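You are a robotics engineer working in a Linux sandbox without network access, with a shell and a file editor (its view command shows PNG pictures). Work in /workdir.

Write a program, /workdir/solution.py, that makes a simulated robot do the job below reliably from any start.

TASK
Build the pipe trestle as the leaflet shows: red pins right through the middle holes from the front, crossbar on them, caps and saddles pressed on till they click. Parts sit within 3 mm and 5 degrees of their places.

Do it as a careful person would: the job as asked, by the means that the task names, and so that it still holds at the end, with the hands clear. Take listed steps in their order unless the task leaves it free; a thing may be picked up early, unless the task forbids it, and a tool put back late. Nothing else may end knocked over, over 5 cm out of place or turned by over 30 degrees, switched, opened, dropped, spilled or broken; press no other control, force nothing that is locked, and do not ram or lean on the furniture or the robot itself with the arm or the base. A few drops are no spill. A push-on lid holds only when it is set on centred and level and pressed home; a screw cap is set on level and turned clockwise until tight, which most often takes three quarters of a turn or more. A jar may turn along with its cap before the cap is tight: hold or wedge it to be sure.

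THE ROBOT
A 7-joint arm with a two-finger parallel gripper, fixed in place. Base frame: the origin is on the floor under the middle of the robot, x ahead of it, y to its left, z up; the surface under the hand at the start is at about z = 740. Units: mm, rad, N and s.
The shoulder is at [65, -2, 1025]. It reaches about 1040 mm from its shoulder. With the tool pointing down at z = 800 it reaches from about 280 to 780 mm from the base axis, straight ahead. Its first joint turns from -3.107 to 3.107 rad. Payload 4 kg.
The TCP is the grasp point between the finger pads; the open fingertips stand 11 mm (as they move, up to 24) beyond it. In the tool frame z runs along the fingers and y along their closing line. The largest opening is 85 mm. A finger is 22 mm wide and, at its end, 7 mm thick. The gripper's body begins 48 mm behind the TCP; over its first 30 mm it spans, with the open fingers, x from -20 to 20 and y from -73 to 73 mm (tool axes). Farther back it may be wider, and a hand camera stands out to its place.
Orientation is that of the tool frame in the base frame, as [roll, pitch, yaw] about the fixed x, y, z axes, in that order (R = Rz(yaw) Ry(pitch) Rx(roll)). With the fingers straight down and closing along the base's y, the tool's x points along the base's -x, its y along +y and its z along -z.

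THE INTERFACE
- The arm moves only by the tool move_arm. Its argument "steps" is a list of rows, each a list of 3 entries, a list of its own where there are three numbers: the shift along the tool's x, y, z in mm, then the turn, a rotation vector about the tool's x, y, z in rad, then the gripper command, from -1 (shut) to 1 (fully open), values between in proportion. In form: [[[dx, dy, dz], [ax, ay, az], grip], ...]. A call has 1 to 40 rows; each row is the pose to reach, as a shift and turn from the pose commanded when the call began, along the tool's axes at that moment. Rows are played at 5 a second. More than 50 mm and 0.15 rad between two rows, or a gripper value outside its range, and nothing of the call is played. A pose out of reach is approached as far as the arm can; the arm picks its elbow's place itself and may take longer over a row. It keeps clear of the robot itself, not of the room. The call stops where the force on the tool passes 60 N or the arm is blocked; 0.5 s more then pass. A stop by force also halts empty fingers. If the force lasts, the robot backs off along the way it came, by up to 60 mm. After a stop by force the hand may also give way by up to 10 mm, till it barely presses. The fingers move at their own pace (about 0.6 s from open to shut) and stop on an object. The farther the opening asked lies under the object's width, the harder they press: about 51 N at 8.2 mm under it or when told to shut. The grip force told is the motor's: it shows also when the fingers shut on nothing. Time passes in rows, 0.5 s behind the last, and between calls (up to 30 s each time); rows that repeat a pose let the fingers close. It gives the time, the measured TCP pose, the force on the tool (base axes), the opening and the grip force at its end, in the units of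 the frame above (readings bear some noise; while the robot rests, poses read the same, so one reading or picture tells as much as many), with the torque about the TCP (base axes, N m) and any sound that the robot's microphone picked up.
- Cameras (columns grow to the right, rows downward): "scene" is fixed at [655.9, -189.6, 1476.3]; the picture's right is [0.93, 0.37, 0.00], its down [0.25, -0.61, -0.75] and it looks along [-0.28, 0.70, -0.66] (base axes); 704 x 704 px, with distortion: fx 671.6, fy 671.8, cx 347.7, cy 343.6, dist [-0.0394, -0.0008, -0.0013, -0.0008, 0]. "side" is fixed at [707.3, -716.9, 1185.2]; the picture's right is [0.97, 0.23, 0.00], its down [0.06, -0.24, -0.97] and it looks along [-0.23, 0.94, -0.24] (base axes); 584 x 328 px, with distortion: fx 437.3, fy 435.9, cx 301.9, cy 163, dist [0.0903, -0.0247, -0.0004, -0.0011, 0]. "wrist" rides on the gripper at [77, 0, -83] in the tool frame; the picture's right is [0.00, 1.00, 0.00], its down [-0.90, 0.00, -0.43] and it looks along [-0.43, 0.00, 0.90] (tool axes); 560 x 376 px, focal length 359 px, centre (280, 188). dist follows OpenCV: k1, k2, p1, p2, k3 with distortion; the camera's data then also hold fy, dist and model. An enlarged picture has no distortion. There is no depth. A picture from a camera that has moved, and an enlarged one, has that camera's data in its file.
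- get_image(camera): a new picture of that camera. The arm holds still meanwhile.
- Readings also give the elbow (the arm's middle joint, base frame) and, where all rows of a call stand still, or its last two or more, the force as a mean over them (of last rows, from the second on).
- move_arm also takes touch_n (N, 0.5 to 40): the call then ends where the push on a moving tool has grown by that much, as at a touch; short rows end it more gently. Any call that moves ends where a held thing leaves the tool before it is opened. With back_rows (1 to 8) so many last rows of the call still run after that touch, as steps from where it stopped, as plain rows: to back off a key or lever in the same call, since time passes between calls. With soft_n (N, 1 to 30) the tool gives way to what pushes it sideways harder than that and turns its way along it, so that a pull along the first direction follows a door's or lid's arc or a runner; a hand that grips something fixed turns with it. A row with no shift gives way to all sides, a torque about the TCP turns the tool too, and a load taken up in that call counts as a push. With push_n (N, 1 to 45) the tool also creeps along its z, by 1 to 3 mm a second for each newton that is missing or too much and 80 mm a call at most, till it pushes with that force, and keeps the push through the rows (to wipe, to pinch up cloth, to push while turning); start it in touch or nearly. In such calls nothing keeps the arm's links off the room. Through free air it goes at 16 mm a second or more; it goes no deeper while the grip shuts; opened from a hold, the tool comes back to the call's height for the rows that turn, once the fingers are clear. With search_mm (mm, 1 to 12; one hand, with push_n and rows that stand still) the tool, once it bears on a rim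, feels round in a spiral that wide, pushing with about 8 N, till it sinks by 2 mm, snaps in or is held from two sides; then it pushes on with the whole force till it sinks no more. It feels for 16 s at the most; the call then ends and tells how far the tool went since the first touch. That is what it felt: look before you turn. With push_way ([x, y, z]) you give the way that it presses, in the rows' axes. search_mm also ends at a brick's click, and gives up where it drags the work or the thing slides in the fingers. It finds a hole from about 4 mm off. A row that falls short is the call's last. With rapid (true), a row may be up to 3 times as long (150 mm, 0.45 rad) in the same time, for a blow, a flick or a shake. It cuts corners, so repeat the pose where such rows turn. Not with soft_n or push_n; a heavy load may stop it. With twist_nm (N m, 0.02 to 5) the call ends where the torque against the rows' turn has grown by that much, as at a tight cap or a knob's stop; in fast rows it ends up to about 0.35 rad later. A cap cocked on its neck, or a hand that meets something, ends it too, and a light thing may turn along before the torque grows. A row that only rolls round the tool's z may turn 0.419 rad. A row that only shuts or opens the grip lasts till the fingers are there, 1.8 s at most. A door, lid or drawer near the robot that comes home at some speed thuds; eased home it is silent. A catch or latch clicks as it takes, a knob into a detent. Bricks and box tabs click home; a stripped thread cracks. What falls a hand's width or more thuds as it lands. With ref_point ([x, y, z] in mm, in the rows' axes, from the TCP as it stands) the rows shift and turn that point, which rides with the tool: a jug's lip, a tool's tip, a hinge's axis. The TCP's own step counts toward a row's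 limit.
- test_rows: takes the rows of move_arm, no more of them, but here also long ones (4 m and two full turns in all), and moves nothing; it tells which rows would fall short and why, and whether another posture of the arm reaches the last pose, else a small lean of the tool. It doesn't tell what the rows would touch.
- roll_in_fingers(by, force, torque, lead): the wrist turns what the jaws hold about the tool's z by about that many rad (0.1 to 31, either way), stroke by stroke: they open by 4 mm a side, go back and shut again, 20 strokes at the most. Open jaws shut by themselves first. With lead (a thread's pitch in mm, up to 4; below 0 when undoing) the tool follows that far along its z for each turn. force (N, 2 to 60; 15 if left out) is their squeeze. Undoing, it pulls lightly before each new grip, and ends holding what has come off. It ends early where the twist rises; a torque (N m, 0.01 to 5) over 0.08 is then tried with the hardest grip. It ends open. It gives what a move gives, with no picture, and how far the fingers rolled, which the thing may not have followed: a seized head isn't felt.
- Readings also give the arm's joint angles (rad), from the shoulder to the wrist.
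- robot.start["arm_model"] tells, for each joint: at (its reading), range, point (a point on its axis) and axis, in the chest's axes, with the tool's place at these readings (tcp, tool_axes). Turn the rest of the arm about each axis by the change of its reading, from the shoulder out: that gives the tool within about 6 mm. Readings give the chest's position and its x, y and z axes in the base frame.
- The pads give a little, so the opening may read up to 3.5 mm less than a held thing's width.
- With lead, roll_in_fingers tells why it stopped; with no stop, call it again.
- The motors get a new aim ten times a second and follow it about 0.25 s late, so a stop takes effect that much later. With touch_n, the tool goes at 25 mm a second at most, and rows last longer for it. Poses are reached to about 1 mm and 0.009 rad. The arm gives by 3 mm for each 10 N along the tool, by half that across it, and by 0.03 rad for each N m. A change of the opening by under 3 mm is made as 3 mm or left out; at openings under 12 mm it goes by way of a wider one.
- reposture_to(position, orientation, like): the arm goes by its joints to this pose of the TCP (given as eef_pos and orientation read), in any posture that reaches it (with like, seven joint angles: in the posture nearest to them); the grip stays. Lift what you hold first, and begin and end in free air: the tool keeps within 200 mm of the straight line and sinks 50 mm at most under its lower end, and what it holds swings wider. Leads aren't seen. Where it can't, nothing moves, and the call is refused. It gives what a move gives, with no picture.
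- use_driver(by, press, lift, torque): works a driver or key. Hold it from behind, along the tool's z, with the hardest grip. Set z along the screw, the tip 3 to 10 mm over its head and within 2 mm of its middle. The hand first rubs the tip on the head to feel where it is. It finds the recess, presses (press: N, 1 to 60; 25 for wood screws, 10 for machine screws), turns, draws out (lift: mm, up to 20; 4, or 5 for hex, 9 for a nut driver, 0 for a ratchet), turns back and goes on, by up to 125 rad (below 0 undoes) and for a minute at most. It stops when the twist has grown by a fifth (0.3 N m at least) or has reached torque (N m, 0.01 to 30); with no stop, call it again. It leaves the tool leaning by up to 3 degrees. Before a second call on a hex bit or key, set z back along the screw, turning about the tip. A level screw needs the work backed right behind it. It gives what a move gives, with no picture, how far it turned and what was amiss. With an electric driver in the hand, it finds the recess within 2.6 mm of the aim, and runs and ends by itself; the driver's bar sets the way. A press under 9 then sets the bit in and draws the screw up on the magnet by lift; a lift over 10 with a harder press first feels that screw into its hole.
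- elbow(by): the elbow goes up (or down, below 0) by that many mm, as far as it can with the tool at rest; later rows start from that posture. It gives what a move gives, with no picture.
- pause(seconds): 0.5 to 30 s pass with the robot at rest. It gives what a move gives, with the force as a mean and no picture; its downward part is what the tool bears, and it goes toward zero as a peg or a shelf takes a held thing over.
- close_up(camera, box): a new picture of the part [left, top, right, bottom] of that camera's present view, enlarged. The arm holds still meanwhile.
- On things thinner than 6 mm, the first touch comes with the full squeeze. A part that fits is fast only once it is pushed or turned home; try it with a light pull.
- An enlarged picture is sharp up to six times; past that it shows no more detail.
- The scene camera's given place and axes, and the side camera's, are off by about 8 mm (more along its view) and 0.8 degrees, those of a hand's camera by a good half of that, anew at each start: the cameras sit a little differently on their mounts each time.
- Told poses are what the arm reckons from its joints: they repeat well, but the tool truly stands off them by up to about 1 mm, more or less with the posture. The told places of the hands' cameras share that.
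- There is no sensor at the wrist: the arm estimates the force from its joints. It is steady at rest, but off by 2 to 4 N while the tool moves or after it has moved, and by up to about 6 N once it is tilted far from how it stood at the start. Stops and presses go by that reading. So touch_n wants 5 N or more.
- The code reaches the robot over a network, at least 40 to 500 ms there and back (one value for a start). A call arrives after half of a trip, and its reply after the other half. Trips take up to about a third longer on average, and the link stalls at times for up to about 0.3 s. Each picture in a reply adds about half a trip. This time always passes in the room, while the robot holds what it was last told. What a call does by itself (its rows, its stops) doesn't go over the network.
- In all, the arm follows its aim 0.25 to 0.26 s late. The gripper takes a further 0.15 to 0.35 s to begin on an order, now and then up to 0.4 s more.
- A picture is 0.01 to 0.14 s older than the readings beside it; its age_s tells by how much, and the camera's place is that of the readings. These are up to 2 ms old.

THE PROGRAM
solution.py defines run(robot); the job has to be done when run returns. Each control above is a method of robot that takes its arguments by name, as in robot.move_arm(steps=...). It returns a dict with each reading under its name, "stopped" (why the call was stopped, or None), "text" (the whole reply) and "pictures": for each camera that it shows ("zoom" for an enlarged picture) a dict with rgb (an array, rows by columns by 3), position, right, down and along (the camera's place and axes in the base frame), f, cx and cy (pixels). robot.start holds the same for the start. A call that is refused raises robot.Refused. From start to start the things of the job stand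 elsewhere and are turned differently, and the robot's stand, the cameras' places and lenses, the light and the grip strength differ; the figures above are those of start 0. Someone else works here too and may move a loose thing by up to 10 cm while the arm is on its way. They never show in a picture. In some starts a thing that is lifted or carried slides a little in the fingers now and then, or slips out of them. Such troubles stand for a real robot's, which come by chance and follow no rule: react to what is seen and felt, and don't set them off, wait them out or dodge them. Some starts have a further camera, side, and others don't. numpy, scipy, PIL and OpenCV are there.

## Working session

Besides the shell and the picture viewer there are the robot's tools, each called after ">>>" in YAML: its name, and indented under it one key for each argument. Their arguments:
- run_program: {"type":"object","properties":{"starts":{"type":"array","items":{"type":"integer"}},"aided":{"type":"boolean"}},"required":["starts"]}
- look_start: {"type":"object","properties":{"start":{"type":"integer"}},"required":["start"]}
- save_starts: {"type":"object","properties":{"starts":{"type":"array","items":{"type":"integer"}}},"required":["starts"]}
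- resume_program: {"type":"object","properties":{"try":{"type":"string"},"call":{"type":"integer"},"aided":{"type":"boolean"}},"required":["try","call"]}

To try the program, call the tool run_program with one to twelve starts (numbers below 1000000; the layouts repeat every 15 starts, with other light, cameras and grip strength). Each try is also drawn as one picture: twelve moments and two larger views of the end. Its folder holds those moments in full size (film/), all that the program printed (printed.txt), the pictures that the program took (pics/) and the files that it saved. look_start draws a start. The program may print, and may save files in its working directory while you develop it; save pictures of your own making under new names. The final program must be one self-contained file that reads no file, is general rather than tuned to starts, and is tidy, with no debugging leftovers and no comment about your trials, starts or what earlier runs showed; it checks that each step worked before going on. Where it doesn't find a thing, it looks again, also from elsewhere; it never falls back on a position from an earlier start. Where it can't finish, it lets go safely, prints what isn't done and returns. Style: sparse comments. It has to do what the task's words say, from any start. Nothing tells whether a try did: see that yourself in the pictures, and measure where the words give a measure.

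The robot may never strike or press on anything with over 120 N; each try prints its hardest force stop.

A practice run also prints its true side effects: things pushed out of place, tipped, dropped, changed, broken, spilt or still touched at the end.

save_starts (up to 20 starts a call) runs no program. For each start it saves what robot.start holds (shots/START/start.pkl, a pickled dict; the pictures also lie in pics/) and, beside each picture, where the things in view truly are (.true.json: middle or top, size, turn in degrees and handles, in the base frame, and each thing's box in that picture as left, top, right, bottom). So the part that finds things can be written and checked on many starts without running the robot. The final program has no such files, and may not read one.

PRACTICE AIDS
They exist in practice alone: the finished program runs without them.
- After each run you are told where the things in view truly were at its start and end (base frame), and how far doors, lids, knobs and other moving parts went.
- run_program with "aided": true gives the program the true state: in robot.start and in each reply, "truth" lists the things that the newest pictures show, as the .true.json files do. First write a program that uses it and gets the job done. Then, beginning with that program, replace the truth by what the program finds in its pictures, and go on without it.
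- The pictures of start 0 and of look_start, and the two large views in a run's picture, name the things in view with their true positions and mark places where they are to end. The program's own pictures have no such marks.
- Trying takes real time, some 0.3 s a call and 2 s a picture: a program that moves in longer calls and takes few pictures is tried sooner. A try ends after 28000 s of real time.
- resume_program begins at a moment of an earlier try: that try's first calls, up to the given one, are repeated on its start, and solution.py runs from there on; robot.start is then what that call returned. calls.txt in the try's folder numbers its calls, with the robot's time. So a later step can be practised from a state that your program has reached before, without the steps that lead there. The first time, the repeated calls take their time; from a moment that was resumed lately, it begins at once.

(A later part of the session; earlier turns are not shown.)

```bash
cd /workdir && cat dev/p1_shapes.py dev/p2_fit.py
```

```text
"""Builds the pipe trestle: posts, pins, crossbar, caps and saddles, in the leaflet's order."""
import contextlib
import itertools

import cv2
import numpy as np
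from scipy.spatial.transform import Rotation

EX, EY, EZ = np.eye(3)
TABLE_Z = 740.0

# Sizes of the kit (mm). In the foot's frame x runs along it and the front is at -y.
POST_X, SADDLE_X = 100.0, 36.0
PLATE_TOP, SOCKET_TOP, POST_LENGTH, MIDDLE_HOLE = 12.0, 54.0, 170.0, 95.0
PIN_SEAT, PIN_TIP, PIN_REST = 38.0, 68.0, 6.0
BAR_TOP, CAP_PLUG, SADDLE_LEG = 33.0, 12.0, 17.0


def rot(vector):
    return Rotation.from_rotvec(vector).as_matrix()


def rotvec(R):
    return Rotation.from_matrix(R).as_rotvec()


def frame(p=(0, 0, 0), R=None):
    T = np.eye(4)
    T[:3, 3] = p
    if R is not None:
        T[:3, :3] = R
    return T


def turn(axis, angle):
    return frame(R=rot(np.asarray(axis, float) * angle))


def flat(x, y, z, yaw):
    return frame((x, y, z), rot(EZ * yaw))


def inverse(T):
    return frame(-T[:3, :3].T @ T[:3, 3], T[:3, :3].T)


def carry(T, points):
    return np.asarray(points, float) @ T[:3, :3].T + T[:3, 3]


def shifted(T, by):
    return frame(T[:3, 3] + by, T[:3, :3])


def unit(v):
    return v / (np.linalg.norm(v, axis=-1, keepdims=True) + 1e-12)


def wrap(angle):
    return (angle + np.pi) % (2 * np.pi) - np.pi


def yaw_of(T):
    return np.arctan2(T[1, 0], T[0, 0])


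def apart(A, B):
    """Distance and angle between two poses."""
    return np.linalg.norm(A[:3, 3] - B[:3, 3]), np.linalg.norm(rotvec(A[:3, :3].T @ B[:3, :3]))


# ---------------------------------------------------------------- shapes

# Pairs of colour mixes, one of which rises across an edge from outside to inside. ANY takes whatever change there is.
ANY, LIGHT, DARK, BLUE, RED = np.tile([(0, 0, 0), (.59, .59, .59), (-.59, -.59, -.59), (-.3, -.7, 1), (1, -1.3, 0)], 2)
BLACK = np.array([1, -2, 1, -.1, -.1, -.25])


def span(x, y, z):
    """A box as its low and high corner; a single number is a width about zero."""
    return np.array([(-s / 2, s / 2) if np.isscalar(s) else s for s in (x, y, z)], float).T


def corners(box):
    return np.array(list(itertools.product(*box.T)))


def rounded(box, r, axes=(0, 1, 2)):
    """Hull points of a box with its edges rounded across the given axes."""
    mask = np.isin(np.arange(3), axes)
    ways = unit(np.array([w for w in itertools.product((0, 1, 2), repeat=3) if any(w * mask)]) * mask)
    ways = np.unique(ways.round(6), axis=0)
    middle, half = box.mean(0), (box[1] - box[0]) / 2
    return np.vstack([middle + s * (half - r * mask + r * ways) for s in corners(span(2, 2, 2))])


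def lathe(*rings):
    """Hull points of a solid of revolution about y, from (y, radius) rings."""
    a = np.linspace(0, 2 * np.pi, 32, endpoint=False)
    return np.vstack([np.c_[r * np.cos(a), np.full_like(a, y), r * np.sin(a)] for y, r in rings])


def loop(points, inward, T, colour):
    """Edge samples on the xy plane of T, as rows of point, tangent, inward way, facing way and colour."""
    inward = inward @ T[:3, :3].T
    facing = np.tile(T[:3, 2], (len(points), 1))
    return np.hstack([carry(T, points), np.cross(inward, facing), inward, facing, np.tile(colour, (len(points), 1))])


def oblong(w, h, T, colour, step=3.0, corner=3.0, sides=(0, 1, 2, 3)):
    points, inward = [], []
    for side in sides:
        out, along = rot(EZ * side * np.pi / 2)[:, :2].T
        depth, length = (w, h) if side % 2 == 0 else (h, w)
        for s in np.linspace(corner - length / 2, length / 2 - corner, max(2, int(length / step))):
            points.append(out * depth / 2 + along * s)
            inward.append(-out)
    return loop(np.array(points), np.array(inward), T, colour)


def circle(r, T, colour, count=10):
    a = np.linspace(0, 2 * np.pi, count, endpoint=False)
    out = np.c_[np.cos(a), np.sin(a), 0 * a]
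    return loop(out * r, -out, T, colour)


class Shape:
    """Convex pieces that make the outline, drawn edges, and boxes that hide things and stand in the way.

    rests are the ways it can lie on the table, as turns in degrees about x and y; the first is the usual one.
    """

    def __init__(self, pieces, edges, boxes, symmetry=1, rests=((0, 0),)):
        self.pieces, self.boxes, self.symmetry = pieces, boxes, symmetry
        self.edges = np.vstack(edges) if edges else np.zeros((0, 18))
        self.turns = [turn(EZ, 2 * np.pi * k / symmetry) for k in range(symmetry)]
        self.rests = [rot(np.radians((*rest, 0))) for rest in rests]
        self.corners = np.vstack([corners(b) for b in boxes])
        self.hull = np.vstack([points for points, _ in pieces]) if pieces else self.corners
        self.middle = (self.corners.min(0) + self.corners.max(0)) / 2
        self.radius = np.linalg.norm(self.corners - self.middle, axis=1).max()

    def resting(self, R, xy=(0, 0), floor=0.0):
        """The pose, turned by R, with the middle over xy and the lowest point this far over the table."""
        return frame((*(xy - (R @ self.middle)[:2]), TABLE_Z + floor - (self.hull @ R[2]).min()), R)


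def foot_shape():
    edges = [oblong(90.3, 18.3, frame((0, -30, PLATE_TOP + .2)), LIGHT, corner=2)]
    boxes = [span(300, 90, (0, PLATE_TOP))]
    for x in (-POST_X, POST_X):
        edges.append(oblong(33.8, 33.8, frame((x, 0, SOCKET_TOP)), DARK, step=4, corner=4))
        boxes.append(span((x - 19, x + 19), 38, (PLATE_TOP, SOCKET_TOP)))
    edges.append(oblong(299.6, 89.6, frame((0, 0, PLATE_TOP - .5)), ANY, step=8))
    return Shape([], edges, boxes)


def post_shape():
    body = span(30, 30, (0, POST_LENGTH))
    edges = []
    for end in (frame((0, 0, POST_LENGTH)), turn(EX, np.pi)):
        edges += [oblong(30.1, 30.1, end, ANY, corner=4), oblong(26, 26, end, DARK, step=2)]
    for side, z in itertools.product(range(4), (MIDDLE_HOLE - 25, MIDDLE_HOLE, MIDDLE_HOLE + 25)):
        edges.append(circle(4.7, turn(EZ, side * np.pi / 2) @ frame((15, 0, z)) @ turn(EY, np.pi / 2), ANY, 14))
    return Shape([(rounded(body, 3, (0, 1)), ANY)], edges, [body], 4, ((0, 0), (90, 0), (180, 0)))


def bar_shape():
    tube = span(163, 30, (3, BAR_TOP))
    pieces, boxes = [(rounded(tube, 2.5, (1, 2)), ANY)], [tube]
    edges = [oblong(160, 28.4, frame((0, 0, BAR_TOP - .3)), LIGHT, step=5, sides=(1, 3))]
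    for s in (-1, 1):
        sleeve = span((s * POST_X - 18.5, s * POST_X + 18.5), 37, (0, 36))
        pieces.append((rounded(sleeve, 3, (0, 1)), ANY))
        boxes.append(sleeve)
        for end in (frame((s * POST_X, 0, 36)), frame((s * POST_X, 0, 0)) @ turn(EX, np.pi)):
            edges += [oblong(37.1, 37.1, end, ANY, corner=4), oblong(32.4, 32.4, end, DARK)]
        edges.append(oblong(16.6, 8.6, frame((s * SADDLE_X, 0, BAR_TOP)), DARK, step=2, corner=2))
    return Shape(pieces, edges, boxes, 2, ((0, 0), (90, 0), (180, 0)))


def pin_shape():
    """The shaft mirrors its surroundings, so only its collar and tip count toward the outline."""
    pieces = [(lathe((-15, 7.3), (-14.5, 8.5), (-13.2, 9), (13.2, 9), (14.5, 8.5), (15, 7.3)), RED),
              (lathe((15, 5.5), (23, 5.5)), ANY), (lathe((23, 4), (57, 4)), None),
              (lathe((56, 3.9), (62, 3.9), (PIN_TIP, 1.5)), ANY)]
    edges = [circle(5.5, frame((0, 15, 0)) @ turn(EX, -np.pi / 2), -RED, 24),
             circle(8.9, frame((0, -13.8, 0)) @ turn(EX, np.pi / 2), ANY, 36)]
    boxes = [span(18, (-14, 15), 18), span(7.5, (15, PIN_TIP), 7.5)]
    return Shape(pieces, edges, boxes, 1, ((0, 0), (-5.3, 0)))


def cap_shape():
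    head, plug = span(34, 34, (CAP_PLUG, 21)), span(25, 25, (0, CAP_PLUG))
    pieces = [(rounded(head, 2), BLACK), (rounded(plug, 1), BLACK)]
    return Shape(pieces, [], [head, plug], 4, ((0, 0), (72, 0), (90, 0), (180, 0)))


def saddle_shape():
    profile = [(0, 21.5), (5, 22.2), (10, 24.6), (13, 27.2), (15.7, 31), (20, 31)]
    pieces = []
    for s in (-1, 1):
        for (x0, z0), (x1, z1) in zip(profile, profile[1:]):
            section = [(x0, SADDLE_LEG), (x1, SADDLE_LEG), (x1, z1), (x0, z0)]
            pieces.append((np.array([(s * x, y, z) for x, z in section for y in (-18.4, 18.4)]), BLUE))
        section = [(18.4, SADDLE_LEG), (15.4, SADDLE_LEG), (15.4, 4), (17.4, 0), (18.4, 0)]
        pieces.append((np.array([(x, s * y, z) for y, z in section for x in (-14, 14)], float), BLUE))
    boxes = [span(40, 37, (SADDLE_LEG, 31)), span(28, 37, (0, SADDLE_LEG))]
    return Shape(pieces, [], boxes, 2, ((0, 0), (90, 0), (0, 90), (0, 70), (180, 0)))


def leaflet_shape():
    edges = [oblong(420, 300, frame(), ANY, step=16, sides=(0, 1, 2)), oblong(420, 300, frame(), LIGHT, step=12, sides=(3,))]
    return Shape([], edges, [span(420, 300, (-4, 0))], rests=((60, 0),))


SHAPES = dict(foot=foot_shape(), post=post_shape(), crossbar=bar_shape(), pin=pin_shape(),
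              cap=cap_shape(), saddle=saddle_shape(), leaflet=leaflet_shape())


def tip_reach(width):
    """How far the fingertips stand beyond the TCP at this opening."""
    return np.interp(width, (0, 18, 30, 45, 60, 72, 85), (24, 23.8, 23.2, 21.5, 18.6, 15.4, 11))


def hand_boxes(width):
    """The hand in the tool frame; the first two boxes are the pads."""
    w, tip = width / 2, tip_reach(width)
    finger = [(22, 0, 7, tip - 38, tip), (16, 7, 13.5, tip - 38, tip - 6), (30, 0, 32, tip - 58, tip - 36)]
    boxes = [span(x, sorted((s * (w + a), s * (w + b))), (z0, z1)) for x, a, b, z0, z1 in finger for s in (-1, 1)]
    return boxes + [span(30, 104 + width / 2, (-55, -38)), span(40, 124 + width / 4, (-100, -50)),
                    span(80, 80, (-350, -96)), span((-54, -30), 34, (-126, -81)),
                    span((62, 101), 36, (-120, -80)), span((36, 82), 92, (-178, -104))]


class Thing:
    def __init__(self, kind, T):
        self.kind, self.shape, self.T = kind, SHAPES[kind], T
        self.placed = False
        self.score = self.evidence = 0.0

    @property
    def middle(self):
        return carry(self.T, self.shape.middle)

    def solids(self):
        return [(self.T, box) for box in self.shape.boxes]


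# ---------------------------------------------------------------- fitting shapes to pictures

class Camera:
    """Holds the correction to a camera's told pose, in its own axes."""

    def __init__(self):
        self.fix = np.eye(4)


class View:
    def __init__(self, picture, told, camera, hand):
        self.rgb = np.asarray(picture["rgb"], np.float32)
        self.f, self.centre = picture["f"], np.array([picture["cx"], picture["cy"]]) - .5
        if "dist" in picture:
            K = np.array([[self.f, 0, self.centre[0]], [0, picture.get("fy", self.f), self.centre[1]], [0, 0, 1]])
            plain = K.copy()
            plain[1, 1] = self.f
            self.rgb = cv2.undistort(self.rgb, K, np.asarray(picture["dist"], float), None, plain)
        self.size = np.array(self.rgb.shape[1::-1])
        self.told, self.camera, self.hand = told, camera, hand
        self.smooth = cv2.GaussianBlur(self.rgb, (0, 0), .7)

    @property
    def T(self):
        return self.told @ self.camera.fix

    def pixels(self, points):
        Y = carry(inverse(self.T), points)
        return self.centre + self.f * Y[..., :2] / np.maximum(Y[..., 2:], 1.0)

    def scale(self, point):
        """Pixels for each mm at this point."""
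        return self.f / max(carry(inverse(self.T), point)[2], 1.0)

    def on_level(self, pixels, z):
        T, offset = self.T, (np.asarray(pixels, float) - self.centre) / self.f
        rays = np.concatenate([offset, np.ones_like(offset[..., :1])], -1) @ T[:3, :3].T
        return T[:3, 3] + rays * (z - T[2, 3]) / np.minimum(rays[..., 2:], -1e-3)

    def inside(self, pixels, border=3):
        return ((pixels > border) & (pixels < self.size - 1 - border)).all(-1)

    def read(self, pixels):
        grid = np.asarray(pixels, np.float32).reshape(len(pixels), -1, 2)
        values = cv2.remap(self.smooth, grid, None, cv2.INTER_LINEAR, borderMode=cv2.BORDER_REPLICATE)
        return values.reshape(*np.shape(pixels)[:-1], 3)

    def free_of(self, solids):
        """A mask of the pixels that show neither the hand nor one of the solids."""
        mask = np.zeros(self.rgb.shape[:2], np.uint8)
        mask[3:-3, 3:-3] = 1
        for T, box in [*self.hand, *solids]:
            Y = carry(inverse(self.T) @ T, corners(box + [[-1.5], [1.5]]))
            if Y[:, 2].min() > 1:
                uv = np.clip(self.centre + self.f * Y[:, :2] / Y[:, 2:], -2e4, 2e4)
                cv2.fillConvexPoly(mask, cv2.convexHull(uv.round().astype(np.int32)), 0)
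        return mask


def hidden(points, eye, solids, grow=0.0):
    """Which points have one of the solids between them and the eye."""
    result = np.zeros(len(points), bool)
    for T, box in solids:
        back = inverse(T)
        start = carry(back, points)
        way = carry(back, eye) - start + 1e-9
        a, b = (box[0] - grow - start) / way, (box[1] + grow - start) / way
        enter, leave = np.minimum(a, b).max(1), np.maximum(a, b).min(1)
        result |= (enter < leave) & (leave > 0) & (enter < 1)
    return result


def outline(shape, T, view):
    """Samples on the shape's silhouette: points, inward normals in the picture and colours."""
    gap = max(2.5, view.scale(carry(T, shape.middle)) * 1.2, shape.radius * view.scale(T[:3, 3]) / 25)
    hulls = []
    for vertices, colour in shape.pieces:
        X = carry(T, vertices)
        uv = view.pixels(X)
        order = cv2.convexHull(uv.astype(np.float32), returnPoints=False)[:, 0]
        X, uv = X[order], uv[order]
        side = np.roll(uv, -1, 0) - uv
        normal = unit(side[:, ::-1] * (-1, 1))
        normal *= np.sign((normal * (uv.mean(0) - uv)).sum())
        hulls.append((X, uv, np.linalg.norm(side, axis=1), normal, colour))
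    found = []
    for X, uv, length, normal, colour in (hull for hull in hulls if hull[4] is not None):
        ends = np.cumsum(length)
        at = np.arange(gap / 2, ends[-1], max(gap, ends[-1] / 400))
        k = np.searchsorted(ends, at)
        points = X[k] + (np.roll(X, -1, 0) - X)[k] * (1 - (ends[k] - at) / length[k])[:, None]
        outside = view.pixels(points) - normal[k] * 1.5
        free = np.ones(len(k), bool)
        for _, other, _, inward, _ in hulls:
            free &= (outside @ inward.T - (other * inward).sum(1)).min(1) < 0
        found.append(np.hstack([points, normal[k], np.tile(colour, (len(k), 1))])[free])
    return np.vstack(found) if found else np.zeros((0, 11))


def edge_samples(thing, view, solids):
    """The edges of the thing that this view should show."""
    shape, T, eye = thing.shape, thing.T, view.T[:3, 3]
    edges = shape.edges
    points, R = carry(T, edges[:, :3]), T[:3, :3]
    keep = (unit(eye - points) * (edges[:, 9:12] @ R.T)).sum(1) > .22
    keep &= ~hidden(points + edges[:, 9:12] @ R.T * .8, eye, thing.solids(), -.3)
    edges, points = edges[keep], points[keep]
    uv = view.pixels(points)
    normal = unit((view.pixels(points + edges[:, 3:6] @ R.T * .1) - uv)[:, ::-1] * (-1, 1))
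    normal *= np.sign((normal * (view.pixels(points + edges[:, 6:9] @ R.T * .1) - uv)).sum(1, keepdims=True))
    samples = np.vstack([np.hstack([points, normal, edges[:, 12:]]), outline(shape, T, view)])
    samples = samples[view.inside(view.pixels(samples[:, :3]))]
    samples = samples[~hidden(samples[:, :3], eye, solids, .2) & ~hidden(samples[:, :3], eye, view.hand, .8)]
    return samples[:, :3], samples[:, 3:5], samples[:, 5:]


def rise_of(change, colour):
    mixed = (change @ colour.reshape(-1, 2, 3).transpose(0, 2, 1)).max(2)
    return np.where(colour.any(1)[:, None], mixed, np.linalg.norm(change, axis=2))


def find_edges(view, uv, normal, colour, radius):
    """For each sample, the offset along its normal to the likeliest edge, and that edge's strength."""
    step = max(.25, radius / 20)
    lag = max(1, round(.75 / step))
    count = int(radius / step) + 2
    s = np.arange(-count - lag, count + lag + 1) * step
    along = (normal[:, ::-1] * (-1, 1))[:, None, None] * np.array([-1.5, 0, 1.5])[:, None]
    profile = view.read(uv[:, None, None] + s[:, None, None] * normal[:, None, None] + along).mean(2)
    change, s = profile[:, 2 * lag:] - profile[:, :-2 * lag], s[lag:-lag]
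    rise = rise_of(change, colour)
    peak = (rise[:, 1:-1] >= rise[:, :-2]) & (rise[:, 1:-1] > rise[:, 2:]) & (rise[:, 1:-1] > 0)
    merit = np.sqrt(np.abs(rise[:, 1:-1])) * peak * np.exp(-.5 * (s[1:-1] / (.7 * radius)) ** 2)
    k, rows = merit.argmax(1) + 1, np.arange(len(uv))
    a, b, c = rise[rows, k - 1], rise[rows, k], rise[rows, k + 1]
    offset = s[k] + step * np.clip(.5 * (a - c) / np.minimum(a - 2 * b + c, -1e-6), -1, 1)
    return offset, np.where(merit.max(1) > 0, b, 0)


def align(group, view, everything, shifts):
    """The one of the shifts that best lays the edges of a group of things on those seen; small ones are likelier."""
    log_align(group, view, everything, shifts)  #dbg
    merit, count = np.zeros(len(shifts)), 1
    for thing in group:
        X, normal, colour = edge_samples(thing, view, [s for t in everything if t is not thing for s in t.solids()])
        if len(X):
            uv = view.pixels(X[:, None] + shifts)
            across = normal[:, None] * max(1.0, .7 * view.scale(thing.middle))
            rise = rise_of(view.read(uv + across) - view.read(uv - across), colour)
            merit += (np.clip(rise, 0, None) / (np.abs(rise) + 15)).sum(0)
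            count += len(X)
    return shifts[(merit / count - .1 * np.tanh(np.linalg.norm(shifts, axis=1) / 6)).argmax()]


def level_shifts(reach):
    steps = np.arange(-reach, reach + .1)
    return np.array([(x, y, 0) for x in steps for y in steps])


ON_TABLE, LEVEL, ANY_WAY = np.array([(30, 30, 0, 0, 0, .5), (30, 30, 15, 0, 0, .5), (10, 10, 10, .3, .3, .3)])


def fit(things, views, others=(), give=ON_TABLE, radii=(1.5, 1, .7, .5, .5), axes=None, camera_give=None):
    """Moves the things (and with camera_give the views' camera) until their edges lie on those seen.

    give tells how far each may shift and turn, along and about the axes (by default the base's).
    """
    axes = np.eye(3) if axes is None else axes
    spread = np.concatenate([np.tile(give, len(things)), np.zeros(6) if camera_give is None else camera_give])
    free, moved = spread > 0, np.zeros(len(spread))
    for radius in radii:
        rows, errors, limits = [], [], []
        for i, thing in enumerate(things):
            solids = [s for other in [*things, *others] if other is not thing for s in other.solids()]
            seen = met = 0
            for view in views:
                X, normal, colour = edge_samples(thing, view, solids)
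                if len(X) < 4:
                    continue
                scale = view.scale(thing.middle)
                reach = max(radius * scale, 1.6)
                offset, strength = find_edges(view, view.pixels(X), normal, colour, reach)
                ok = strength > 5
                seen += len(X)
                met += (np.clip(strength / 10, 0, 1) * (np.abs(offset) < max(.9, .45 * scale))).sum()
                Y, R = carry(inverse(view.T), X), view.T[:3, :3]
                g = np.c_[normal, -(normal * Y[:, :2]).sum(1) / Y[:, 2]] * view.f / Y[:, 2:]
                J = np.zeros((len(X), len(spread)))
                J[:, 6 * i:6 * i + 6] = np.hstack([g @ R.T @ axes, np.cross(X - thing.middle, g @ R.T) @ axes])
                J[:, -6:] = -np.hstack([g, np.cross(Y, g)])
                noise = max(.7, .35 * scale) / np.sqrt(np.clip(strength[ok] / 20, 0, 1))
                rows.append(J[ok] / noise[:, None])
                errors.append(offset[ok] / noise)
                limits.append(max(.3 * reach, .45) / noise)
            thing.score, thing.evidence = met / max(seen, 16), met - .45 * seen
        if not rows:
            return
        J, error, limit = np.vstack(rows)[:, free], np.concatenate(errors), np.concatenate(limits)
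        prior, delta = 1 / spread[free] ** 2, np.zeros(free.sum())
        for widen in (2, 1.4, 1, 1):
            weight = 1 / (1 + ((error - J @ delta) / (limit * widen)) ** 2) ** 2
            delta = np.linalg.solve(J.T @ (J * weight[:, None]) + np.diag(prior),
                                    J.T @ (error * weight) - prior * moved[free])
        change = np.zeros(len(spread))
        change[free] = delta
        moved += change
        for thing, (shift, spin) in zip(things, change.reshape(-1, 2, 3)):
            middle = thing.middle
            thing.T = frame(middle + axes @ shift, rot(axes @ spin)) @ shifted(thing.T, -middle)
        if camera_give is not None:
            views[0].camera.fix = views[0].camera.fix @ frame(change[-6:-3], rot(change[-3:]))
```

```bash
cd /workdir && cat dev/p3_arm.py dev/p4_find.py
```

```text
# ---------------------------------------------------------------- moving the arm

SHOULDER = np.array([60, 0, 1025.0])
UPPER_ARM, FOREARM, WRIST = 420.8, 314.4, 309.5
LONGEST = 716.0
DOWN = turn(EX, np.pi)
MOUNT = frame((77, 0, -83), Rotation.from_matrix([[0, -.9027, -.4303], [1, 0, 0], [0, -.4303, .9027]]).as_matrix())


class Trouble(Exception):
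    """A step did not go as planned."""


class Lost(Trouble):
    """A thing is not where it was thought to be."""

    def __init__(self, thing, how):
        super().__init__(f"the {thing.kind} {how}")
        self.thing = thing


def posture(T):
    """Stretch of the arm, twist and bend of the wrist and roll of the hand, with the elbow up."""
    def dot(a, b):
        return np.clip((a * b).sum(-1), -1, 1)

    x, y, z, at = np.moveaxis(np.asarray(T)[..., :3, :], -1, 0)
    way = at - WRIST * z - SHOULDER
    stretch, side = np.linalg.norm(way, axis=-1), unit(np.cross(EZ, way))
    sag = np.arccos(np.clip((FOREARM ** 2 + stretch ** 2 - UPPER_ARM ** 2) / (2 * FOREARM * stretch), -1, 1))[..., None]
    forearm = unit(way) * np.cos(sag) + np.cross(side, unit(way)) * np.sin(sag)
    hinge = unit(np.cross(forearm, z))
    return stretch, np.arccos(dot(hinge, side)), np.arccos(dot(forearm, z)), np.arctan2(dot(hinge, x), -dot(hinge, y))


def reachable(T, slack=0.0):
    stretch, twist, bend, roll = posture(T)
    return ((stretch > 270 - 200 * slack) & (stretch < LONGEST + 50 * slack) & (twist < 1.4 + 2 * slack)
            & (bend > .3 - slack) & (bend < 1.95 + slack) & (np.abs(roll) < 2.97 + slack))


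def polar(T):
    """A tool pose as bearing, radius, height, lean (two) and spin; at spin 0 the camera points outward."""
    x, y = T[:2, 3] - SHOULDER[:2]
    bearing = np.arctan2(y, x)
    R = (turn(EZ, -bearing) @ T @ DOWN)[:3, :3]
    lean = unit(np.cross(EZ, R[:, 2])) * np.arccos(np.clip(R[2, 2], -1, 1))
    return np.array([bearing, np.hypot(x, y), T[2, 3], lean[0], lean[1], yaw_of(rot(-lean) @ R)])


def wound(T, roll):
    """The polar form with the spin on the same turn as the hand's last joint."""
    c = polar(T)
    c[5] = roll + wrap(c[5] - roll)
    return c


def from_polar(c):
    bearing, radius, z, lean_x, lean_y, spin = c
    return flat(*SHOULDER[:2], 0, bearing) @ frame((radius, 0, z), rot((lean_x, lean_y, 0))) @ turn(EZ, spin) @ DOWN


def leaned(T):
    """The pose, leaned about the TCP as far as it takes to keep the wrist within reach."""
    way = T[:3, 3] - SHOULDER
    far = np.linalg.norm(way)
    most = np.arccos(np.clip((far ** 2 + WRIST ** 2 - LONGEST ** 2) / (2 * far * WRIST), -1, 1))
    excess = max(0.0, np.arccos(np.clip(T[:3, 2] @ way / far, -1, 1)) - most)
    return frame(T[:3, 3], rot(unit(np.cross(T[:3, 2], way)) * excess) @ T[:3, :3])


def line(A, B, step=30.0, angle=.11):
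    distance, swing = apart(A, B)
    count = int(max(distance / step, swing / angle)) + 1
    spin = rotvec(A[:3, :3].T @ B[:3, :3])
    return [frame(A[:3, 3] + (B - A)[:3, 3] * s, A[:3, :3] @ rot(spin * s)) for s in np.arange(1, count + 1) / count]


def arc(a, b):
    change = np.abs(b - a)
    length = np.linalg.norm([change[0] * max(a[1], b[1]), change[1], change[2]])
    count = int(max(length / 30, (change[0] + change[5] + np.hypot(change[3], change[4])) / .11)) + 1
    return [leaned(from_polar(a + (b - a) * s)) for s in np.arange(1, count + 1) / count]


def clearance(poses, carried, fixed, enough=40.0):
    """For each pose, the least gap between the solids carried there and the fixed ones."""
    def spread(T, boxes):
        halves = (T[..., :3, :3] * (boxes[:, 1] - boxes[:, 0])[:, None] / 2).reshape(-1, 3, 3)
        return ((T[..., :3, :3] * boxes.mean(1)[:, None]).sum(-1) + T[..., :3, 3]).reshape(-1, 3), halves

    least = np.full(len(poses), float(enough))
    if not (len(poses) and carried and fixed):
        return least
    a, A = spread(np.array(poses)[:, None] @ np.array([T for T, _ in carried]), np.array([b for _, b in carried]))
    b, B = spread(np.array([T for T, _ in fixed]), np.array([b for _, b in fixed]))
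    i, j = np.nonzero((np.abs(a[:, None] - b) - np.abs(A).sum(2)[:, None] - np.abs(B).sum(2)).max(2) < enough)
    u, v = A[i].transpose(0, 2, 1), B[j].transpose(0, 2, 1)
    axes = unit(np.hstack([u, v, np.cross(u[:, :, None], v[:, None]).reshape(-1, 9, 3) + 1e-6]))
    gaps = np.abs(axes @ (a[i] - b[j])[..., None])[..., 0] - np.abs(axes @ A[i]).sum(2) - np.abs(axes @ B[j]).sum(2)
    np.minimum.at(least, i // len(carried), gaps.max(1))
    return least


def backed(T, distance):
    return T @ frame((0, 0, -distance))


def route(A, roll, B, carried, fixed):
    """Poses from A to B: straight if that is short and free, else over the top of what stands between."""
    def free(poses, margin):
        return clearance(poses, carried, fixed, margin + 1).min() > margin

    def crest(c, height, inward, lean):
        return np.r_[c[0], max(c[1] - inward, min(c[1], 330)), height, c[3:5] * lean, c[5]]

    first, last = clearance([A, B], carried, fixed) - 1.5
    a, b = wound(A, roll), wound(B, posture(B)[3])
    if apart(A, B)[0] < 150 and free(arc(a, b), min(first, last, 25)) and reachable(arc(a, b), .1).all():
        return arc(a, b)
    for wanted, back, slack in ((25, 0, .1), (12, 60, .1), (4, 30, .1), (12, 0, 9), (4, 30, 9)):
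        start, end = wound(backed(A, back), a[5]), wound(backed(B, back), b[5])
        for rise, inward, lean in itertools.product(range(0, 400, 25), (0, 70, 140), (1, .4)):
            height = max(start[2], end[2]) + rise
            up, over = crest(start, height, inward, lean), crest(end, height, inward, lean)
            across = arc(up, over)
            if height > 1280 or not free(across, wanted):
                continue
            leave, arrive = arc(start, up), arc(over, end)
            if back:
                leave, arrive = arc(a, start) + leave, arrive + arc(end, b)
            if (free(leave, min(first, wanted / 2)) and free(arrive, min(last, wanted / 2))
                    and reachable(leave + across + arrive, slack).all()):
                return leave + across + arrive
    raise Trouble("there is no free way for the hand")


def hand(width):
    return [(frame(), box) for box in hand_boxes(width)]


class Arm:
    def __init__(self, robot):
        self.robot = robot
        self.opening, self.clicks = 85.0, 0
        self.held, self.in_hand, self.held_width = None, None, 0.0
        self.read(robot.start)
        self.aim = self.T

    def read(self, reply):
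        self.T = frame(reply["eef_pos"], Rotation.from_euler("xyz", reply["orientation"]).as_matrix())
        self.width, self.joints = reply["gripper_width"], reply["joint angles"]
        self.clicks += any(line.startswith("heard") and ("snap" in line or "click" in line)
                           for line in reply["text"].splitlines())
        self.force = np.array(reply["contact_force"], float)  #dbg
        if self.held:
            self.held.T = self.T @ self.in_hand

    def solids(self):
        width = self.width if self.held else max(self.width, self.opening)
        return hand(width) + ([(self.in_hand, box) for box in self.held.shape.boxes] if self.held else [])

    def play(self, poses, rest=0, **options):
        """Goes through the poses and tells whether the last one was reached."""
        poses = list(poses) + list(poses[-1:]) * rest
        grip = float(np.clip(self.opening / 42.5 - 1, -1, 1))
        while poses:
            count = 22 if len(poses) > 25 else len(poses)
            batch, poses = poses[:count], poses[count:]
            steps = [inverse(self.aim) @ T for T in batch]
            rows = [[T[:3, 3].tolist(), rotvec(T[:3, :3]).tolist(), grip] for T in steps]
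            try:
                reply = self.robot.move_arm(steps=rows, **options)
            except self.robot.Refused as refusal:
                raise Trouble(f"a move was refused: {refusal}") from None
            self.read(reply)
            log_move(self, batch, options, reply)  #dbg
            distance, angle = apart(self.T, batch[-1])
            short = reply["stopped"] or "out of reach" in reply["text"]
            self.aim = self.T if short or (rest and not poses and (distance > 3 or angle > .025)) else batch[-1]
            if self.held and ("left the tool" in reply["text"] or self.width < self.held_width - 6):
                part, self.held = self.held, None
                raise Lost(part, "slipped out of the fingers")
            if short:
                return False
        return True

    def slide(self, T, step=15.0, rest=1, **options):
        return self.play(line(self.aim, T, step), rest, **options)

    def set_opening(self, opening):
        self.opening = opening
        self.play([self.aim], 2)

    def press(self, way, force):
        """Presses with this force; the commanded pose then lies beyond the tool by what the arm gives."""
        self.play([self.aim], 5, push_n=force, push_way=(way @ self.aim[:3, :3]).tolist())
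        self.aim = shifted(self.T, way * force * .55)

    def reach(self, T, rest=3):
        for _ in range(3):
            self.slide(T, rest=rest)
            if np.allclose(self.aim, T):
                return
        raise Trouble("the hand did not get to its place")

    def trim(self, T, point=(0, 0, 0)):
        """Corrects the aim until this point of the tool reads where the pose T has it."""
        self.reach(T)
        for _ in range(3):
            spin = rotvec(T[:3, :3] @ self.T[:3, :3].T)
            spin *= np.abs(spin) > .005
            at = carry(self.T, point)
            shift = carry(T, point) - at
            if np.abs(shift).max() < .6 and not spin.any():
                break
            self.play([frame(at + shift, rot(spin)) @ shifted(self.aim, -at)], 3)
            self.aim = T

    def raise_elbow(self):
        if abs(self.joints[2]) > .45:
            with contextlib.suppress(self.robot.Refused):
                self.read(self.robot.elbow(by=200))


# ---------------------------------------------------------------- finding things

LIKELY, SURE = .45, .65
FROM_ABOVE = View(dict(rgb=np.zeros((600, 600, 3)), f=1000.0, cx=300, cy=300),
                  frame((0, 0, TABLE_Z + 1400)) @ DOWN, Camera(), [])


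class Layers:
    """The edges of several views, laid on level planes over a patch of the table and averaged."""

    def __init__(self, views, known, low, high, cell, border):
        self.cell, self.pad = cell, int(border / cell) + 2
        self.low = np.asarray(low, float)
        self.size = tuple(int(n) for n in (np.asarray(high) - self.low) / cell + 1)
        middle = np.r_[(self.low + high) / 2, TABLE_Z]
        self.views = [(view, cv2.GaussianBlur(view.rgb, (0, 0), max(.6, .55 * cell * view.scale(middle))),
                       view.free_of(known)) for view in views]
        self.fields = {}

    def field(self, z, colour):
        z = round(z / 4) * 4
        if (z, *colour) not in self.fields:
            size = tuple(n + 2 * self.pad for n in self.size)
            plane = np.array([[self.cell, 0, 0], [0, self.cell, 0], [0, 0, z], [0, 0, 1.0]])
            plane[:2, 2] = self.low - self.pad * self.cell
            total = np.zeros((3, *size[::-1]), np.float32)
            for view, rgb, free in self.views:
                K = np.array([[view.f, 0, view.centre[0], 0], [0, view.f, view.centre[1], 0], [0, 0, 1, 0]])
                H = K @ inverse(view.T) @ plane
                valid = cv2.warpPerspective(free, H, size, flags=cv2.WARP_INVERSE_MAP | cv2.INTER_NEAREST)
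                x, y, w, h = cv2.boundingRect(valid)
                if w * h < 9:
                    continue
                image = rgb @ np.float32(colour) if any(colour) else rgb
                image = cv2.warpPerspective(image, H @ [[1, 0, x], [0, 1, y], [0, 0, 1]], (w, h),
                                            flags=cv2.WARP_INVERSE_MAP | cv2.INTER_LINEAR,
                                            borderMode=cv2.BORDER_REPLICATE)
                gx, gy = (cv2.Sobel(image, -1, *d, scale=1 / 8) for d in ((1, 0), (0, 1)))
                if any(colour):
                    a, b, weight = gx, gy, cv2.magnitude(gx, gy) + 4
                else:
                    xx, yy, xy = (cv2.transform(p, np.ones((1, 3))) for p in (gx * gx, gy * gy, gx * gy))
                    a, b, weight = xx - yy, 2 * xy, xx + yy + 30
                total[:, y:y + h, x:x + w] += np.stack([a / weight, b / weight, np.ones_like(a)]) * valid[y:y + h, x:x + w]
            self.fields[(z, *colour)] = total[:2] / (total[2] + .4)
        return self.fields[(z, *colour)]

    def match(self, points, angles, colours):
        """How well edges at these places, with normals at these angles, are met at each shift."""
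        w, h = self.size
        total = np.zeros((h, w), np.float32)
        for (x, y, z), angle, colour in zip(points, angles, colours):
            i, j = round(y / self.cell) + self.pad, round(x / self.cell) + self.pad
            a, b = self.field(z, colour)[:, i:i + h, j:j + w]
            angle = angle if any(colour) else 2 * angle
            cv2.scaleAdd(a, np.cos(angle), total, total)
            cv2.scaleAdd(b, np.sin(angle), total, total)
        return total / len(points)

    def peaks(self, kind, T, count):
        """The best places for the thing, lying as in T and turned any way, as pairs of merit and pose."""
        thing = Thing(kind, T)
        X, normal, colours = edge_samples(thing, FROM_ABOVE, [])
        pick = np.unique(np.linspace(0, len(X) - 1, 70).astype(int))
        X, angles = X[pick], np.arctan2(-normal[pick, 1], normal[pick, 0])
        colours = [tuple(pair.reshape(2, 3)[k % 3 // 2]) for k, pair in enumerate(colours[pick])]
        circuit = 2 * np.pi / (thing.shape.symmetry if abs(T[2, 2]) > .999 else 1)
        turns = max(4, int(circuit * np.linalg.norm(X[:, :2], axis=1).max() / (2.2 * self.cell)))
        best, best_yaw = np.full((2, *self.size[::-1]), -1, np.float32)
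        for yaw in np.arange(turns) * circuit / turns:
            merit = self.match(carry(turn(EZ, yaw), X), angles + yaw, colours)
            best_yaw[merit > best] = yaw
            np.maximum(best, merit, out=best)
        found = []
        for _ in range(count):
            i, j = np.unravel_index(best.argmax(), best.shape)
            found.append((best[i, j], flat(*self.low + self.cell * np.array([j, i]), 0, best_yaw[i, j]) @ T))
            cv2.circle(best, (int(j), int(i)), int(16 / self.cell), -1, -1)
        return found


def as_laid_out(kind):
    shape = SHAPES[kind]
    return [shape.resting(shape.rests[0], floor=PIN_REST if kind == "pin" else 0)]


def as_fallen(kind):
    shape = SHAPES[kind]
    return [shape.resting(R, floor=floor) for R in shape.rests for floor in (0, PLATE_TOP)]


def as_leaning(kind):
    shape, poses = SHAPES[kind], []
    for R, axis, floor in itertools.product(shape.rests, (0, 1), (0, PLATE_TOP)):
        extent = np.ptp(shape.hull @ R.T, axis=0)
        step = min(16 / extent[1 - axis], .45)
        if extent[2] < 100:
            for angle in np.arange(step, .7, step):
                poses += [shape.resting(rot(np.eye(3)[axis] * a) @ R, floor=floor) for a in (angle, -angle)]
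    return poses


def views_of(point, views, most=5):
    showing = [view for view in views if view.inside(view.pixels(point))]
    return sorted(showing, key=lambda view: -view.scale(point))[:most]


def reversed_poses(thing):
    """Poses that fill nearly the same room as the thing's own."""
    middle = thing.shape.middle
    turns = dict(foot=[turn(EZ, np.pi)], crossbar=[turn(EX, k * np.pi / 2) for k in (1, 2, 3)],
                 pin=[], leaflet=[]).get(thing.kind, [turn(EX, np.pi)])
    return [thing.T @ frame(middle) @ R @ frame(-middle) for R in turns]


def at_rest(thing):
    """The nearest pose in which the thing would lie firmly on the table or on the foot's plate."""
    shape, R = thing.shape, thing.T[:3, :3]
    up = max((R @ S[:3, :3] @ rest[2] for rest in shape.rests for S in shape.turns), key=lambda up: up[2])
    R = rot(unit(np.cross(up, EZ)) * np.arccos(min(up[2], 1))) @ R
    poses = [shape.resting(R, thing.middle[:2], floor) for floor in (0, PLATE_TOP)]
    return min(poses, key=lambda T: apart(T, thing.T)[0])


def settle(kind, T, views, known, give):
    """The thing that this rough pose leads to. It is taken to lean only if that fits clearly better."""
    def fitted(T, give):
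        thing = Thing(kind, T)
        fit([thing], near, known, give, (4, 2.5, 1.5, 1, .7, .5))
        return thing

    near = views_of(carry(T, SHAPES[kind].middle), views)
    options = [fitted(T, give)]
    if options[0].score > .4:
        options += [fitted(T, give) for T in reversed_poses(options[0])]
    if give is ANY_WAY and options[0].score > .4:
        for thing in options[:]:
            if kind == "pin":
                thing.T = thing.T @ turn(EY, np.arctan2(thing.T[2, 0], thing.T[2, 2]))
            thing.evidence *= .75
            options.append(fitted(at_rest(thing), ON_TABLE))
    return max(options, key=lambda t: t.evidence)


def distinct(things, known):
    """The likely ones among the things, the best first and none in another's place."""
    kept = []
    for thing in sorted(things, key=lambda t: -t.evidence):
        taken = [s for other in [*known, *kept] for s in other.solids()]
        if thing.score > LIKELY and clearance([frame()], thing.solids(), taken)[0] > -4:
            kept.append(thing)
    return kept


def search(kind, views, known, area, poses, give, cell=2.0, tries=6):
    """Looks for things of a kind between two corners of the table, lying as in one of the poses."""
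    masks = [s for other in known for s in other.solids()[other.kind == "foot":]]
    layers = Layers(views, masks, *area, cell, 1.2 * SHAPES[kind].radius + 10)
    peaks = [peak for T in poses for peak in layers.peaks(kind, T, max(2, tries // len(poses)))]
    peaks.sort(key=lambda peak: -peak[0])
    things = [settle(kind, T, views, known, give) for _, T in peaks[:tries]]
    log_search(kind, peaks, things)  #dbg
    return distinct(things, known)


def around(point, reach):
    return point[:2] - reach, point[:2] + reach


TABLE_AREA = np.array([(-50, -650), (1050, 1000)])
GRID = np.array([(x, y, TABLE_Z) for x in range(*TABLE_AREA[:, 0], 10) for y in range(*TABLE_AREA[:, 1], 10)])


def table_colour(views, foot):
    angles = np.linspace(0, 2 * np.pi, 60)
    ring = carry(foot.T, np.c_[190 * np.cos(angles), 100 * np.sin(angles), 0 * angles])
    return np.median(np.vstack([v.read(v.pixels(ring)[None])[0][v.inside(v.pixels(ring))] for v in views]), axis=0)


def bare_table(views, foot):
    """Which points of the grid show the table's own hue in one of the views."""
    def hue(rgb):
        return (rgb - rgb.mean(-1, keepdims=True)) / (rgb.sum(-1, keepdims=True) + 20)

    own, bare = hue(table_colour(views, foot)), np.zeros(len(GRID), bool)
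    for view in views:
        mask = np.linalg.norm(hue(cv2.GaussianBlur(view.rgb, (0, 0), 1.5)) - own, axis=-1) < .6 * np.linalg.norm(own)
        mask = cv2.morphologyEx(np.uint8(mask), cv2.MORPH_OPEN, np.ones((5, 5), np.uint8))
        uv = view.pixels(GRID)
        shown = view.inside(uv)
        bare[shown] |= mask[uv[shown, 1].astype(int), uv[shown, 0].astype(int)] > 0
    return bare


def walls(bare):
    """Upright slabs along those edges of the table, as far as it was seen, that face away from the robot."""
    hull = cv2.approxPolyDP(cv2.convexHull(np.float32(GRID[bare, :2])), 15, True)[:, 0]
    slabs = []
    for a, b in zip(hull, np.roll(hull, -1, 0)):
        out = unit((b - a)[::-1] * (1, -1))
        out *= np.sign(out @ (a - hull.mean(0)))
        if out @ a > 300:
            slabs.append((flat(*(a + b) / 2, 0, np.arctan2(out[1], out[0])),
                          span((0, 300), np.linalg.norm(b - a) + 100, (0, 2000))))
    return slabs
```

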